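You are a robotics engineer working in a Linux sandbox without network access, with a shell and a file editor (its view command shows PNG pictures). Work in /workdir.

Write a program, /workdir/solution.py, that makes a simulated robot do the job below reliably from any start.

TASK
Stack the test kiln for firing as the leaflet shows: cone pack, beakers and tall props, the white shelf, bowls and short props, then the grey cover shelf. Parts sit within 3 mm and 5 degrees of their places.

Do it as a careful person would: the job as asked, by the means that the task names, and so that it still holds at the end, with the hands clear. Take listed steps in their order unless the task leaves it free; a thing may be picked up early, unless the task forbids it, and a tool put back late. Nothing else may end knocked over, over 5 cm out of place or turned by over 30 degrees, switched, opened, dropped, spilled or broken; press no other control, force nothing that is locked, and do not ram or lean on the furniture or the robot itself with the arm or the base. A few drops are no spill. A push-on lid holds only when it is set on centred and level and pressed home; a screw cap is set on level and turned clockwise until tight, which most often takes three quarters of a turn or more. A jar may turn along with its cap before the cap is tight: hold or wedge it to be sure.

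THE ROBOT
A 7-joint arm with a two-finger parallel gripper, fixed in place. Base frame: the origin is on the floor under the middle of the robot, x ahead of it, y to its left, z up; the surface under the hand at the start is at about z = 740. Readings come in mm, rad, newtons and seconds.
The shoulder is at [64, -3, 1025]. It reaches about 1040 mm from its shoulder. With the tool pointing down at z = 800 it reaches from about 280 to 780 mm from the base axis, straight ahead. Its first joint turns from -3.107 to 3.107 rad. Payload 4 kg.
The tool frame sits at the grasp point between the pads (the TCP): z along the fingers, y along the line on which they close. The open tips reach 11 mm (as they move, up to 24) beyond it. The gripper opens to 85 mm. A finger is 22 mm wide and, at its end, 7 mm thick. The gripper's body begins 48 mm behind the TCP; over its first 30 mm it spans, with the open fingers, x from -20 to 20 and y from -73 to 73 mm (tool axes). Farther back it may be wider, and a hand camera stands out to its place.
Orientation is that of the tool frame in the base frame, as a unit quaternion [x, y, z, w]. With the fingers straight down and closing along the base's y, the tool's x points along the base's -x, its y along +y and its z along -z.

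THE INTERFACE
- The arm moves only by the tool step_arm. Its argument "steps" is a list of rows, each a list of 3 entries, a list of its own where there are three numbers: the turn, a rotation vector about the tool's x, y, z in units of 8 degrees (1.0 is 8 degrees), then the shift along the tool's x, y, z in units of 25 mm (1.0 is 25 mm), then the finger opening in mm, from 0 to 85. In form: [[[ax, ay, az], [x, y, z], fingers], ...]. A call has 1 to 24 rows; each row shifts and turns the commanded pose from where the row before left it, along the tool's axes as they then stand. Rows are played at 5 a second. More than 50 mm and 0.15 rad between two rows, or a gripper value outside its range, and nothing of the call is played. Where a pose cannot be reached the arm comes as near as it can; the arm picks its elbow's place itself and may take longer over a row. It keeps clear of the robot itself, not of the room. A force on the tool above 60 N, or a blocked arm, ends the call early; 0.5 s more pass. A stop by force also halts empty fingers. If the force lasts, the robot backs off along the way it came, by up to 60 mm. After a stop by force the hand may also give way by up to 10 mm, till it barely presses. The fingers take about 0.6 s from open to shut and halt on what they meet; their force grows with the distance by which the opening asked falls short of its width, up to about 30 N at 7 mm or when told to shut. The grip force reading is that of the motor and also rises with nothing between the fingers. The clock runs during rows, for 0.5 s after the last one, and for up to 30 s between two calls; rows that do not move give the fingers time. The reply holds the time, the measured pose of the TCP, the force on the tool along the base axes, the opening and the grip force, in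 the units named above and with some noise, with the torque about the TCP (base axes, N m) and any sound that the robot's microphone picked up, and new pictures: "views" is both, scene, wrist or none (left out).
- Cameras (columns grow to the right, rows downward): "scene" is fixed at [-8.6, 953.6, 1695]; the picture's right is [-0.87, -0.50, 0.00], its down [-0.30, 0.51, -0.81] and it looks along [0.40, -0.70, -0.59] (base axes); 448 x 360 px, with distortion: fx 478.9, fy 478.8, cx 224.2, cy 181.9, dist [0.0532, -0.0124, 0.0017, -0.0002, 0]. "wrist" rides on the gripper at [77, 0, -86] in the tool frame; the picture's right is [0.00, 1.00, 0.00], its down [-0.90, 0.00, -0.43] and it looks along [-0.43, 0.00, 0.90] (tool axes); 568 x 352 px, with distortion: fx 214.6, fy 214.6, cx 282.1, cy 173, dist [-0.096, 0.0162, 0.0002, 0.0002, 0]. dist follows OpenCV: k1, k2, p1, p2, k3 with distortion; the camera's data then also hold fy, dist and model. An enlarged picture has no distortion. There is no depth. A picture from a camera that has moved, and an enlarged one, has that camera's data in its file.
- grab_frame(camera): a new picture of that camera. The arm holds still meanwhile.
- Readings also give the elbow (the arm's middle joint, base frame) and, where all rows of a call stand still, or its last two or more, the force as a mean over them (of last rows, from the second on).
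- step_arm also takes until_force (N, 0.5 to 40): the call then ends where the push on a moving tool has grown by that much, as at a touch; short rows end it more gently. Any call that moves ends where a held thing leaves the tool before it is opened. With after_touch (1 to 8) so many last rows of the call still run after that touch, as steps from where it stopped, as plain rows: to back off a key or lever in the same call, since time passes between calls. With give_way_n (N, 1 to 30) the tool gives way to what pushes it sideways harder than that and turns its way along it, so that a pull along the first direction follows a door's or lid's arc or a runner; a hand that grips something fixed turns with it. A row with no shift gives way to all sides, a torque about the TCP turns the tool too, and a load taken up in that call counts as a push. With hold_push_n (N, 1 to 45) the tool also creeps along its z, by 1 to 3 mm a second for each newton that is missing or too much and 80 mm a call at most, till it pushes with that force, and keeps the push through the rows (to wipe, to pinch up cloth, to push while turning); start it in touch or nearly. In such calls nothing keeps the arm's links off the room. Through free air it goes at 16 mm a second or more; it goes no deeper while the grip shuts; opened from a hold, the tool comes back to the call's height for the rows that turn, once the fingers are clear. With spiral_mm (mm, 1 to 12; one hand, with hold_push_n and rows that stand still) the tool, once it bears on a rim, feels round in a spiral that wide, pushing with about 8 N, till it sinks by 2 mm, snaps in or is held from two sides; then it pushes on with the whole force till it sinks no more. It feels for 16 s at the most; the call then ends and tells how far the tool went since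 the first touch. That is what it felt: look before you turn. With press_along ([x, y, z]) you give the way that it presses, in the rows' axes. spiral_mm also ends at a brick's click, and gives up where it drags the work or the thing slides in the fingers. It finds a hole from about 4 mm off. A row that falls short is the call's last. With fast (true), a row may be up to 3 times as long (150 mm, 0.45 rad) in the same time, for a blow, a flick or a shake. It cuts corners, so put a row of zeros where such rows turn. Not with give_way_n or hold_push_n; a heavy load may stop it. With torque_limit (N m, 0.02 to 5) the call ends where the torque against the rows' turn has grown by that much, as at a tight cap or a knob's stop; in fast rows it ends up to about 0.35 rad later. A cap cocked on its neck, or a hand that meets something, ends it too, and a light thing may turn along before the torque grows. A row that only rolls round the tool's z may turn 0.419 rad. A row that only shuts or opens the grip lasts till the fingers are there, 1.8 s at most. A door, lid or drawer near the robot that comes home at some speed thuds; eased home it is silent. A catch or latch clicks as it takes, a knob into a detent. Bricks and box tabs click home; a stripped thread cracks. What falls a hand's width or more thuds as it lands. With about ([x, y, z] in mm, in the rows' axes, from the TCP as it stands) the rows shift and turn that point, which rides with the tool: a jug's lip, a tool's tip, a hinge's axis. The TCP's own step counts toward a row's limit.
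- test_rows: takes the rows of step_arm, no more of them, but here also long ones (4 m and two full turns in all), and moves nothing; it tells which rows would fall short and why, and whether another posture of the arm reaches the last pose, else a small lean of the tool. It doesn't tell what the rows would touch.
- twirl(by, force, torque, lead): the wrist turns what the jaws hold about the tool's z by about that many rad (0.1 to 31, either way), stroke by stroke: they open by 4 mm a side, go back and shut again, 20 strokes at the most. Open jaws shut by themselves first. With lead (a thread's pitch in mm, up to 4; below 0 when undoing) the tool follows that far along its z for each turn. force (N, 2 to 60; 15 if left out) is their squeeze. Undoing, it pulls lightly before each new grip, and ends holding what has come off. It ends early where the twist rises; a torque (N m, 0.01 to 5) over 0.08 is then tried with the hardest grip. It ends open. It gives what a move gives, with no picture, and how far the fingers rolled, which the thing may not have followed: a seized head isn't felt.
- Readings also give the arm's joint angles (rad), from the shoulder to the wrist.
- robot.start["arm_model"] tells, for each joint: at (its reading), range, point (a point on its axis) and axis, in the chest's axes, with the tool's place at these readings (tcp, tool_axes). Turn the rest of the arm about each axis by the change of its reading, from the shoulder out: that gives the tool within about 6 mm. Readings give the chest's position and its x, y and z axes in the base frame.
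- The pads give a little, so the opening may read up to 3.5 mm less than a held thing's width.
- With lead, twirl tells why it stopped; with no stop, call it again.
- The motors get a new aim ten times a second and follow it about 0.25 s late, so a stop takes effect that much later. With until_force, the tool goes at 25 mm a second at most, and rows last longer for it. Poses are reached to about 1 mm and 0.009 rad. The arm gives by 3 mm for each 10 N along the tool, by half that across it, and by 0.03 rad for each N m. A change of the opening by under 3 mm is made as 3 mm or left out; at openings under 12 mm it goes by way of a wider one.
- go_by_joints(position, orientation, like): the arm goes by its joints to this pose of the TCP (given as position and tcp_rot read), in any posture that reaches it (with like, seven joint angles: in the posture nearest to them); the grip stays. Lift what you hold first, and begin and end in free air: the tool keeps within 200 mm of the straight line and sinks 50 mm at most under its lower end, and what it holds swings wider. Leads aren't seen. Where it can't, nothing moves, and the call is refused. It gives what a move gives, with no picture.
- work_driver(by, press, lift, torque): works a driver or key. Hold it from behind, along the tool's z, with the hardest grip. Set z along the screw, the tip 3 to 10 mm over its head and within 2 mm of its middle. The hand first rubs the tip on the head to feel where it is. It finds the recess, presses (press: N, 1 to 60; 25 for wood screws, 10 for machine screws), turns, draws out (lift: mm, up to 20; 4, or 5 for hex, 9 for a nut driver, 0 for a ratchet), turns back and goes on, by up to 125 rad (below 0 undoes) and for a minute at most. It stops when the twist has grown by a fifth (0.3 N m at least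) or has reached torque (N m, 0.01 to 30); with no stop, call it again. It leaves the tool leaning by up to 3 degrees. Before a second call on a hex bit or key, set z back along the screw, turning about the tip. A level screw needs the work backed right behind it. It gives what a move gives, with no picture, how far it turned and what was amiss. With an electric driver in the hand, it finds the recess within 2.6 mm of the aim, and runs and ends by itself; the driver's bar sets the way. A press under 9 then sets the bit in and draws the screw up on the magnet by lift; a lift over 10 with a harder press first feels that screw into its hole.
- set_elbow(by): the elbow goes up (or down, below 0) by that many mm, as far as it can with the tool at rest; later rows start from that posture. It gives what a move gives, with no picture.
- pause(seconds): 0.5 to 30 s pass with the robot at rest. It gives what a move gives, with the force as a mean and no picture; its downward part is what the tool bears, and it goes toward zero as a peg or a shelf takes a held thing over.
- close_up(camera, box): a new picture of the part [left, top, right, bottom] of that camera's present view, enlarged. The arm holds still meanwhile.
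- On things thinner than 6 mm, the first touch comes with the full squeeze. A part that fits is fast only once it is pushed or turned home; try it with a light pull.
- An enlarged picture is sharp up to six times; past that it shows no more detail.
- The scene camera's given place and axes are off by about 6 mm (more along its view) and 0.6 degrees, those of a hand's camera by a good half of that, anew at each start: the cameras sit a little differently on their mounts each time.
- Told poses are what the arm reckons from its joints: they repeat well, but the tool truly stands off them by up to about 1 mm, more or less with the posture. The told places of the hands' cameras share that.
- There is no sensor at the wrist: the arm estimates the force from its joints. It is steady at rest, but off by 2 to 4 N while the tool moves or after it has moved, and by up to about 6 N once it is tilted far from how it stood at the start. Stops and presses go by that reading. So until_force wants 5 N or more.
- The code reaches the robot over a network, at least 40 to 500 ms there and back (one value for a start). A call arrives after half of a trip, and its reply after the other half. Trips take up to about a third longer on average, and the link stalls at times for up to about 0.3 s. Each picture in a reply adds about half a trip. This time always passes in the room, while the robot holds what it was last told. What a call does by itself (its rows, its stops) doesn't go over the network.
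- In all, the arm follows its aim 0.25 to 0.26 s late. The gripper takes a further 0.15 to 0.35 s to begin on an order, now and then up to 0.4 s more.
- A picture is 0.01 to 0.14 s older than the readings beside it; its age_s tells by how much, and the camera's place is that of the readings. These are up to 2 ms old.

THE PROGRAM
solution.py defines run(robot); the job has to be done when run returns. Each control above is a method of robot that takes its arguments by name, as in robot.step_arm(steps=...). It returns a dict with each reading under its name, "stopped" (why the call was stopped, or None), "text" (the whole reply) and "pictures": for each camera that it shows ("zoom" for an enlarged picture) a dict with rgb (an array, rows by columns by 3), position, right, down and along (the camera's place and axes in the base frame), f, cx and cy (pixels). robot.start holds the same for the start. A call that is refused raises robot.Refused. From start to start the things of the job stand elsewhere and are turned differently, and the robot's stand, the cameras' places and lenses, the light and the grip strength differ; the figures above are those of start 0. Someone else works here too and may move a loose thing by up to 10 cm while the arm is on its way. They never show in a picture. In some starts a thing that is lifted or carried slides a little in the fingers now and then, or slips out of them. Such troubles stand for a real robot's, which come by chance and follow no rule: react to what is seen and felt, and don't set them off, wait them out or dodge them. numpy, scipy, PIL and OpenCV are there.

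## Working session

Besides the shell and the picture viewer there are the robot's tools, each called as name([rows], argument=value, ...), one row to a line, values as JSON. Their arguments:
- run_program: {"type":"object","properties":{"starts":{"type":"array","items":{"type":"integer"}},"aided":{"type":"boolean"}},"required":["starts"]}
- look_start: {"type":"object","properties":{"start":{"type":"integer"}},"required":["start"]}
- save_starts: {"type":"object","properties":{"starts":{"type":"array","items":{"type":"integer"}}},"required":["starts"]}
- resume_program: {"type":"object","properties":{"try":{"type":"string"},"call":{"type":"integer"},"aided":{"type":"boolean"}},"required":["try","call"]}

Start 0 reads:
time_s: 0.0
position: [444.8, -31.8, 1097.8]
tcp_rot: [0.0, 1.0, 0.0, 0.001]
wrist_force: [0.0, 0.0, 0.0]
wrist_torque: [0.0, 0.0, 0.0]
width: 85.1
gripper_force: 0.1
joint angles: [0.92, 0.559, 1.695, 1.527, -0.557, 1.672, -2.407]
elbow: [208.0, 174.0, 1377.8]
chest position: [-0.1, -0.1, 1025.0]
chest axes: [[1.0, 0.0, 0.0], [0.0, 1.0, 0.0], [0.0, 0.0, 1.0]]
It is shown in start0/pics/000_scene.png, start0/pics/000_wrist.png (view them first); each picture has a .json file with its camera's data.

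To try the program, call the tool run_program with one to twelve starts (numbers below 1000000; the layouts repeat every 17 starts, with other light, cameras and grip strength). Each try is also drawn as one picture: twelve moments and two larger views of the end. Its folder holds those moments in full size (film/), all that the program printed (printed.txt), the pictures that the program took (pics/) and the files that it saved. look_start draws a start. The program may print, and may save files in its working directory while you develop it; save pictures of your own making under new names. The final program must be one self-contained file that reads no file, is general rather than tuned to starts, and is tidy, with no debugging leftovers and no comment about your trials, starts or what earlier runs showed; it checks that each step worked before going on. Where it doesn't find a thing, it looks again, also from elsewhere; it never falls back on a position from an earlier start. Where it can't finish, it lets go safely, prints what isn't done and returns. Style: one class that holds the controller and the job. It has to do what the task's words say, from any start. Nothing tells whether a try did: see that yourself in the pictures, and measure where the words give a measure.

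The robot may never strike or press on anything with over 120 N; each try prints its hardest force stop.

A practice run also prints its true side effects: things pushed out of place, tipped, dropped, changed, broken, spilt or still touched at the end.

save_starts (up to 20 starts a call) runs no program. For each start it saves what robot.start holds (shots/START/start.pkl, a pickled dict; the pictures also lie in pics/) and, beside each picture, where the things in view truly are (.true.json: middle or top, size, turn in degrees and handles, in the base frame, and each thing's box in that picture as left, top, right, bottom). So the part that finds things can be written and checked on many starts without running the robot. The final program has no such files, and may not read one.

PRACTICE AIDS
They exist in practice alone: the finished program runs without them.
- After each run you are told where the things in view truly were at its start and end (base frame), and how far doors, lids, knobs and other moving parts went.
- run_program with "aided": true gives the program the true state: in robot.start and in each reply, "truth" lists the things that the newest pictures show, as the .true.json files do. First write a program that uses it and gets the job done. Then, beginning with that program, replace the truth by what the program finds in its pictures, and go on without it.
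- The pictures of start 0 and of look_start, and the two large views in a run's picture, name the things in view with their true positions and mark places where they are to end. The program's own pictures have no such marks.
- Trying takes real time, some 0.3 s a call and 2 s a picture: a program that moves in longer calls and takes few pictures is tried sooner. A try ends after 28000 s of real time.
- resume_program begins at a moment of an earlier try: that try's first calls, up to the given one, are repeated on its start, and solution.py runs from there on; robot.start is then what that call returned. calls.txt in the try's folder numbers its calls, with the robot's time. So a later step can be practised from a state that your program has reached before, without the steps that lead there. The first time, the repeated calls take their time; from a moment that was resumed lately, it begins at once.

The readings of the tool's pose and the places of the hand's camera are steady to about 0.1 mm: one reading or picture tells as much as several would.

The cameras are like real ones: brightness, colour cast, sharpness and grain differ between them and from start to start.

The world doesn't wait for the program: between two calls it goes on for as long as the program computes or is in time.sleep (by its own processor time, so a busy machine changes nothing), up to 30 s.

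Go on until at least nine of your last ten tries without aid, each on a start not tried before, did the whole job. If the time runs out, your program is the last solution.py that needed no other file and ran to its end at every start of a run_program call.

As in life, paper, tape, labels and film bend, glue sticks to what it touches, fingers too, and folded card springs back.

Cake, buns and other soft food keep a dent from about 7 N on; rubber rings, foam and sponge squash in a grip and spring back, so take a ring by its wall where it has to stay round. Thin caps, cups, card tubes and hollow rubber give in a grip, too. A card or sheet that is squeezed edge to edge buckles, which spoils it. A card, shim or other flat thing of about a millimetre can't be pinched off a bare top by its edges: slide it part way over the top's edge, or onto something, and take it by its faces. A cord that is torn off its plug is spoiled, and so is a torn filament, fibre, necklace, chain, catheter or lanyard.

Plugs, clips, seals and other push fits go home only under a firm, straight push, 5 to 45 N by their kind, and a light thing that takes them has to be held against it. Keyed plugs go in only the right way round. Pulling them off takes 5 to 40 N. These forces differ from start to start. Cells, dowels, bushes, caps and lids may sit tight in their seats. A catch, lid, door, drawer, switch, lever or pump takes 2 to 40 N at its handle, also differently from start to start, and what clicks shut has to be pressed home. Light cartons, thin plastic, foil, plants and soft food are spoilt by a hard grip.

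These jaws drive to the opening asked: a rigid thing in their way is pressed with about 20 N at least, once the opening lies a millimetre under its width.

```bash
cd /workdir; ls -laR . | head -50; cat start0/pics/*.json; nproc; free -g; python3 -c "import cv2, numpy, scipy; print(cv2.__version__, numpy.__version__, scipy.__version__)"
```

```text
.:
total 16
drwxr-xr-x  4 agent agent 4096 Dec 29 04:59 .
drwxr-xr-x 22 root  root  4096 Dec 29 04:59 ..
drwxr-xr-x  2 agent agent 4096 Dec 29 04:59 pics
drwxr-xr-x  3 agent agent 4096 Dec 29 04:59 start0

./pics:
total 8
drwxr-xr-x 2 agent agent 4096 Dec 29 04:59 .
drwxr-xr-x 4 agent agent 4096 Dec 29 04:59 ..

./start0:
total 12
drwxr-xr-x 3 agent agent 4096 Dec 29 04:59 .
drwxr-xr-x 4 agent agent 4096 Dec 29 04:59 ..
drwxr-xr-x 2 agent agent 4096 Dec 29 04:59 pics

./start0/pics:
total 532
drwxr-xr-x 2 agent agent   4096 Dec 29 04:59 .
drwxr-xr-x 3 agent agent   4096 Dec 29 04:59 ..
-rw-r--r-- 1 agent agent    274 Jan  1  1970 000_scene.json
-rw-r--r-- 1 agent agent 252153 Jan  1  1970 000_scene.png
-rw-r--r-- 1 agent agent    268 Jan  1  1970 000_wrist.json
-rw-r--r-- 1 agent agent 273398 Jan  1  1970 000_wrist.png
{"position": [-8.6, 953.6, 1695.0], "right": [-0.8651, -0.5017, 0.0], "down": [-0.2976, 0.5132, -0.805], "along": [0.4039, -0.6964, -0.5933], "f": 478.9, "cx": 224.2, "cy": 181.9, "fy": 478.8, "dist": [0.0532, -0.0124, 0.0017, -0.0002, 0], "model": "radial", "age_s": 0.106}{"position": [367.1, -31.8, 1183.9], "right": [-0.0005, 1.0, 0.0011], "down": [0.9023, -0.0, 0.4311], "along": [0.4311, 0.0012, -0.9023], "f": 214.6, "cx": 282.1, "cy": 173.0, "fy": 214.6, "dist": [-0.096, 0.0162, 0.0002, 0.0002, 0], "model": "radial", "age_s": 0.113}2
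               total        used        free      shared  buff/cache   available
Mem:               3           0           3           0           0           3
Swap:              0           0           0
4.12.0 2.3.5 1.16.1
```

View /workdir/start0/pics/000_scene.png

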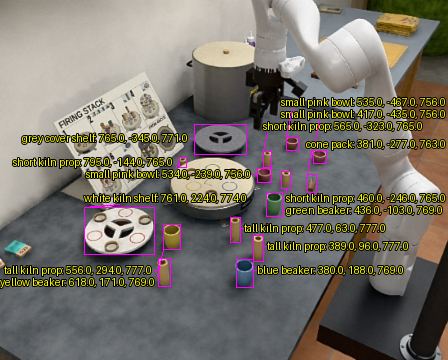

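View /workdir/start0/pics/000_wrist.png

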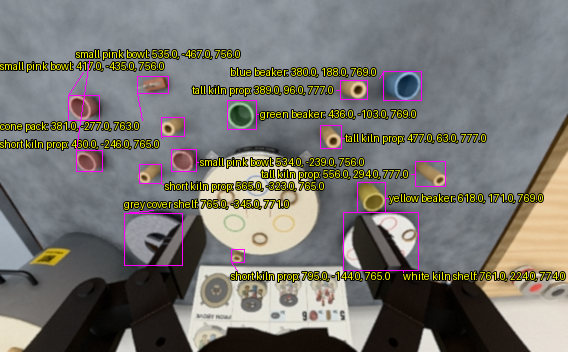

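save_starts(starts=[0,1,2,3,4,5,6,7,8,9,10,11,12,13,14,15,16])

```text
shots/0: start.pkl, pics/000_scene.true.json, pics/000_wrist.true.json
shots/1: start.pkl, pics/000_scene.true.json, pics/000_wrist.true.json
shots/2: start.pkl, pics/000_scene.true.json, pics/000_wrist.true.json
shots/3: start.pkl, pics/000_scene.true.json, pics/000_wrist.true.json
shots/4: start.pkl, pics/000_scene.true.json, pics/000_wrist.true.json
shots/5: start.pkl, pics/000_scene.true.json, pics/000_wrist.true.json
shots/6: start.pkl, pics/000_scene.true.json, pics/000_wrist.true.json
shots/7: start.pkl, pics/000_scene.true.json, pics/000_wrist.true.json
shots/8: start.pkl, pics/000_scene.true.json, pics/000_wrist.true.json
shots/9: start.pkl, pics/000_scene.true.json, pics/000_wrist.true.json
shots/10: start.pkl, pics/000_scene.true.json, pics/000_wrist.true.json
shots/11: start.pkl, pics/000_scene.true.json, pics/000_wrist.true.json
shots/12: start.pkl, pics/000_scene.true.json, pics/000_wrist.true.json
shots/13: start.pkl, pics/000_scene.true.json, pics/000_wrist.true.json
shots/14: start.pkl, pics/000_scene.true.json, pics/000_wrist.true.json
shots/15: start.pkl, pics/000_scene.true.json, pics/000_wrist.true.json
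shots/16: start.pkl, pics/000_scene.true.json, pics/000_wrist.true.json
```

look_start(start=1)

```text
time_s: 0.0
position: [450.2, 90.4, 1113.5]
tcp_rot: [0.0, 1.0, 0.001, -0.001]
wrist_force: [0.0, 0.0, 0.0]
wrist_torque: [0.0, 0.0, 0.0]
width: 85.2
gripper_force: 0.0
joint angles: [-0.539, 0.407, -1.171, 1.381, 0.372, 1.593, 2.55]
elbow: [193.9, -91.0, 1413.9]
chest position: [0.2, -0.0, 1024.7]
chest axes: [[1.0, 0.0004, 0.0], [-0.0004, 1.0, 0.0], [0.0, 0.0, 1.0]]
pictures: runs/002_start1/pics/000_scene.png, runs/002_start1/pics/000_wrist.png
```

```bash
cd /workdir; ls -R shots/0 runs; cat shots/0/pics/000_scene.true.json; echo; python3 -c "
import pickle
d=pickle.load(open('shots/0/start.pkl','rb'))
for k,v in d.items():
    if k=='pictures':
        for c,p in v.items(): print(c,{a:(b if a!='rgb' else b.shape) for a,b in p.items()})
    else: print(k,v)
"
```

```text
runs:
002_start1

runs/002_start1:
pics

runs/002_start1/pics:
000_scene.json
000_scene.png
000_wrist.json
000_wrist.png

shots/0:
pics
start.pkl

shots/0/pics:
000_scene.json
000_scene.png
000_scene.true.json
000_wrist.json
000_wrist.png
000_wrist.true.json
{"time_s": 0.0, "things": [{"name": "tall kiln prop", "centre": [477.0, 63.0, 777.0], "size": [26.0, 25.0, 74.0], "yaw": -116.0, "tilt": 0, "foot_top_z": [740.0, 814.0], "box": [230, 217, 240, 242]}, {"name": "tall kiln prop", "centre": [389.0, 96.0, 777.0], "size": [26.0, 25.0, 74.0], "yaw": 32.0, "tilt": 0, "foot_top_z": [740.0, 814.0], "box": [253, 235, 263, 261]}, {"name": "tall kiln prop", "centre": [556.0, 294.0, 777.0], "size": [26.0, 25.0, 74.0], "yaw": 29.0, "tilt": 0, "foot_top_z": [740.0, 814.0], "box": [158, 258, 170, 286]}, {"name": "short kiln prop", "centre": [460.0, -246.0, 765.0], "size": [26.0, 25.0, 50.0], "yaw": 52.0, "tilt":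 0, "foot_top_z": [740.0, 790.0], "box": [281, 171, 290, 188]}, {"name": "short kiln prop", "centre": [565.0, -323.0, 765.0], "size": [26.0, 25.0, 50.0], "yaw": 157.0, "tilt": 0, "foot_top_z": [740.0, 790.0], "box": [263, 151, 271, 167]}, {"name": "short kiln prop", "centre": [795.0, -144.0, 765.0], "size": [26.0, 25.0, 50.0], "yaw": -11.0, "tilt": 0, "foot_top_z": [740.0, 790.0], "box": [179, 157, 186, 167]}, {"name": "white kiln shelf", "centre": [761.0, 224.0, 774.0], "size": [190.0, 187.0, 23.0], "yaw": -95.0, "tilt": 0, "foot_top_z": [763.0, 786.0], "box": [84, 207, 154, 254]}, {"name": "grey cover shelf", "centre": [765.0, -345.0, 771.0], "size": [190.0, 187.0, 16.0], "yaw": -90.0, "tilt": 0, "foot_top_z": [763.0, 779.0], "box": [194, 124, 246, 154]}, {"name": "blue beaker", "centre": [380.0, 188.0, 769.0], "size": [46.0, 44.0, 58.0], "yaw": -5.0, "tilt": 0, "foot_top_z": [740.0, 798.0], "box": [236, 259, 253, 287]}, {"name": "small pink bowl", "centre": [534.0, -239.0, 756.0], "size": [46.0, 44.0, 32.0], "yaw": 86.0, "tilt": 0, "foot_top_z": [740.0, 772.0], "box": [257, 168, 271, 182]}, {"name": "green beaker", "centre": [436.0, -103.0, 769.0], "size": [46.0, 44.0, 58.0], "yaw": 58.0, "tilt": 0, "foot_top_z": [740.0, 798.0], "box": [266, 192, 282, 216]}, {"name": "small pink bowl", "centre": [417.0, -435.0, 756.0], "size": [46.0, 44.0, 32.0], "yaw": 83.0, "tilt": 0, "foot_top_z": [740.0, 772.0], "box": [313, 150, 326, 163]}, {"name": "yellow beaker", "centre": [618.0, 171.0, 769.0], "size": [46.0, 44.0, 58.0], "yaw": 167.0, "tilt": 0, "foot_top_z": [740.0, 798.0], "box": [163, 224, 180, 249]}, {"name": "small pink bowl", "centre": [535.0, -467.0, 756.0], "size": [46.0, 44.0, 32.0], "yaw": -162.0, "tilt": 0, "foot_top_z": [740.0, 772.0], "box": [286, 137, 298, 150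]}, {"name": "cone pack", "centre": [381.0, -277.0, 763.0], "size": [44.0, 20.0, 46.0], "yaw": 100.0, "tilt": 0, "foot_top_z": [740.0, 786.0], "box": [307, 174, 316, 192]}]}
stopped None
text time_s: 0.0
position: [444.8, -31.8, 1097.8]
tcp_rot: [0.0, 1.0, 0.0, 0.001]
wrist_force: [0.0, 0.0, 0.0]
wrist_torque: [0.0, 0.0, 0.0]
width: 85.1
gripper_force: 0.1
joint angles: [0.92, 0.559, 1.695, 1.527, -0.557, 1.672, -2.407]
elbow: [208.0, 174.0, 1377.8]
chest position: [-0.1, -0.1, 1025.0]
chest axes: [[1.0, 0.0, 0.0], [0.0, 1.0, 0.0], [0.0, 0.0, 1.0]]
time_s 0.0
position [444.8, -31.8, 1097.8]
tcp_rot [0.0, 1.0, 0.0, 0.001]
wrist_force [0.0, 0.0, 0.0]
wrist_torque [0.0, 0.0, 0.0]
width 85.1
gripper_force 0.1
joint angles [0.92, 0.559, 1.695, 1.527, -0.557, 1.672, -2.407]
elbow [208.0, 174.0, 1377.8]
chest position [-0.1, -0.1, 1025.0]
chest axes [[1.0, 0.0, 0.0], [0.0, 1.0, 0.0], [0.0, 0.0, 1.0]]
scene {'position': array([  -8.6,  953.6, 1695. ]), 'right': array([-0.8651, -0.5017,  0.    ]), 'down': array([-0.2976,  0.5132, -0.805 ]), 'along': array([ 0.4039, -0.6964, -0.5933]), 'f': 478.9, 'cx': 224.2, 'cy': 181.9, 'fy': 478.8, 'dist': array([ 0.0532, -0.0124,  0.0017, -0.0002,  0.    ]), 'model': 'radial', 'age_s': 0.106, 'rgb': (360, 448, 3)}
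wrist {'position': array([ 367.1,  -31.8, 1183.9]), 'right': array([-5.0e-04,  1.0e+00,  1.1e-03]), 'down': array([ 0.9023, -0.    ,  0.4311]), 'along': array([ 0.4311,  0.0012, -0.9023]), 'f': 214.6, 'cx': 282.1, 'cy': 173.0, 'fy': 214.6, 'dist': array([-0.096 ,  0.0162,  0.0002,  0.0002,  0.    ]), 'model': 'radial', 'age_s': 0.113, 'rgb': (352, 568, 3)}
arm_model {'at': [0.91926, 0.55798, 1.69506, 1.52769, -0.55693, 1.67203, -2.40663], 'range': [[-3.05433, 3.05433], [-2.19911, 2.19911], [-3.05433, 3.05433], [0.03491, 2.53073], [-3.05433, 3.05433], [-2.04204, 2.04204], [-3.05433, 3.05433]], 'point': [[60.0, 0.0, -128.4], [64.3, -3.3, 0.0], [136.9, 81.4, 178.5], [208.3, 173.8, 353.6], [366.1, 38.6, 371.5], [444.4, -31.8, 382.4], [444.7, -31.8, 214.9]], 'axis': [[0.0, 0.0, 1.0], [-0.7951, 0.6065, 0.0], [-0.3211, -0.421, -0.8483], [0.6091, 0.5941, -0.5254], [-0.7383, 0.6666, -0.1022], [0.6701, 0.7423, 0.0004], [-0.0011, 0.0004, 1.0]], 'slides': [False, False, False, False, False, False, False], 'tcp': [444.9, -31.8, 72.9], 'tool_axes': [[-1.0, -0.0006, -0.0011], [-0.0006, 1.0, -0.0004], [0.0011, -0.0004, -1.0]]}
```

View /workdir/runs/002_start1/pics/000_scene.png

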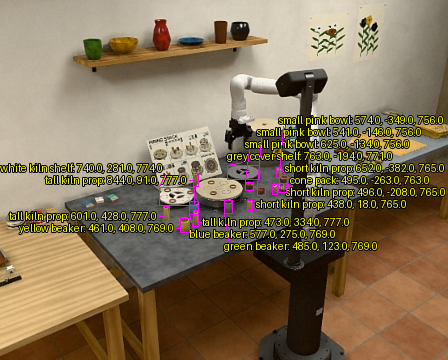

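View /workdir/runs/002_start1/pics/000_wrist.png

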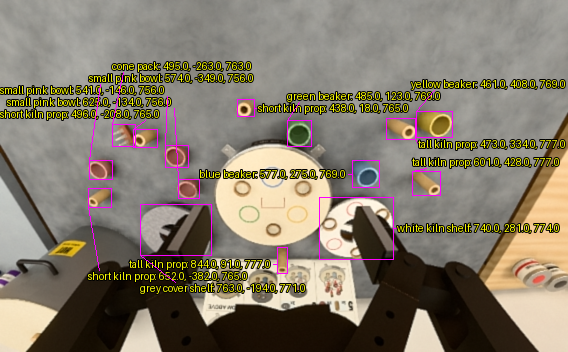

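```bash
cd /workdir; mkdir -p v; cat > sheet.py <<'E'
import sys, cv2, numpy as np
def sheet(files, out, cols=3, scale=1.0, labels=None):
    ims=[cv2.imread(f) if isinstance(f,str) else f for f in files]
    ims=[cv2.resize(i,None,fx=scale,fy=scale,interpolation=cv2.INTER_CUBIC) for i in ims]
    h=max(i.shape[0] for i in ims); w=max(i.shape[1] for i in ims)
    rows=(len(ims)+cols-1)//cols
    S=np.zeros((rows*h,cols*w,3),np.uint8)
    for k,i in enumerate(ims):
        r,c=divmod(k,cols); S[r*h:r*h+i.shape[0],c*w:c*w+i.shape[1]]=i
        lab=labels[k] if labels else (files[k][-28:] if isinstance(files[k],str) else str(k))
        cv2.putText(S,lab,(c*w+3,r*h+12),0,0.4,(0,255,255),1)
    cv2.imwrite(out,S)
if __name__=='__main__':
    sheet(sys.argv[4:],sys.argv[1],int(sys.argv[2]),float(sys.argv[3]))
E
python3 sheet.py v/a.png 3 1 shots/{0,1,2,3,4,5,6,7,8}/pics/000_wrist.png
python3 sheet.py v/b.png 3 1 shots/{9,10,11,12,13,14,15,16}/pics/000_wrist.png
python3 sheet.py v/c.png 4 1 shots/{0,1,2,3,4,5,6,7,8,9,10,11}/pics/000_scene.png
python3 sheet.py v/d.png 1 3 shots/0/pics/000_scene.png

```

```text
(no output)
```

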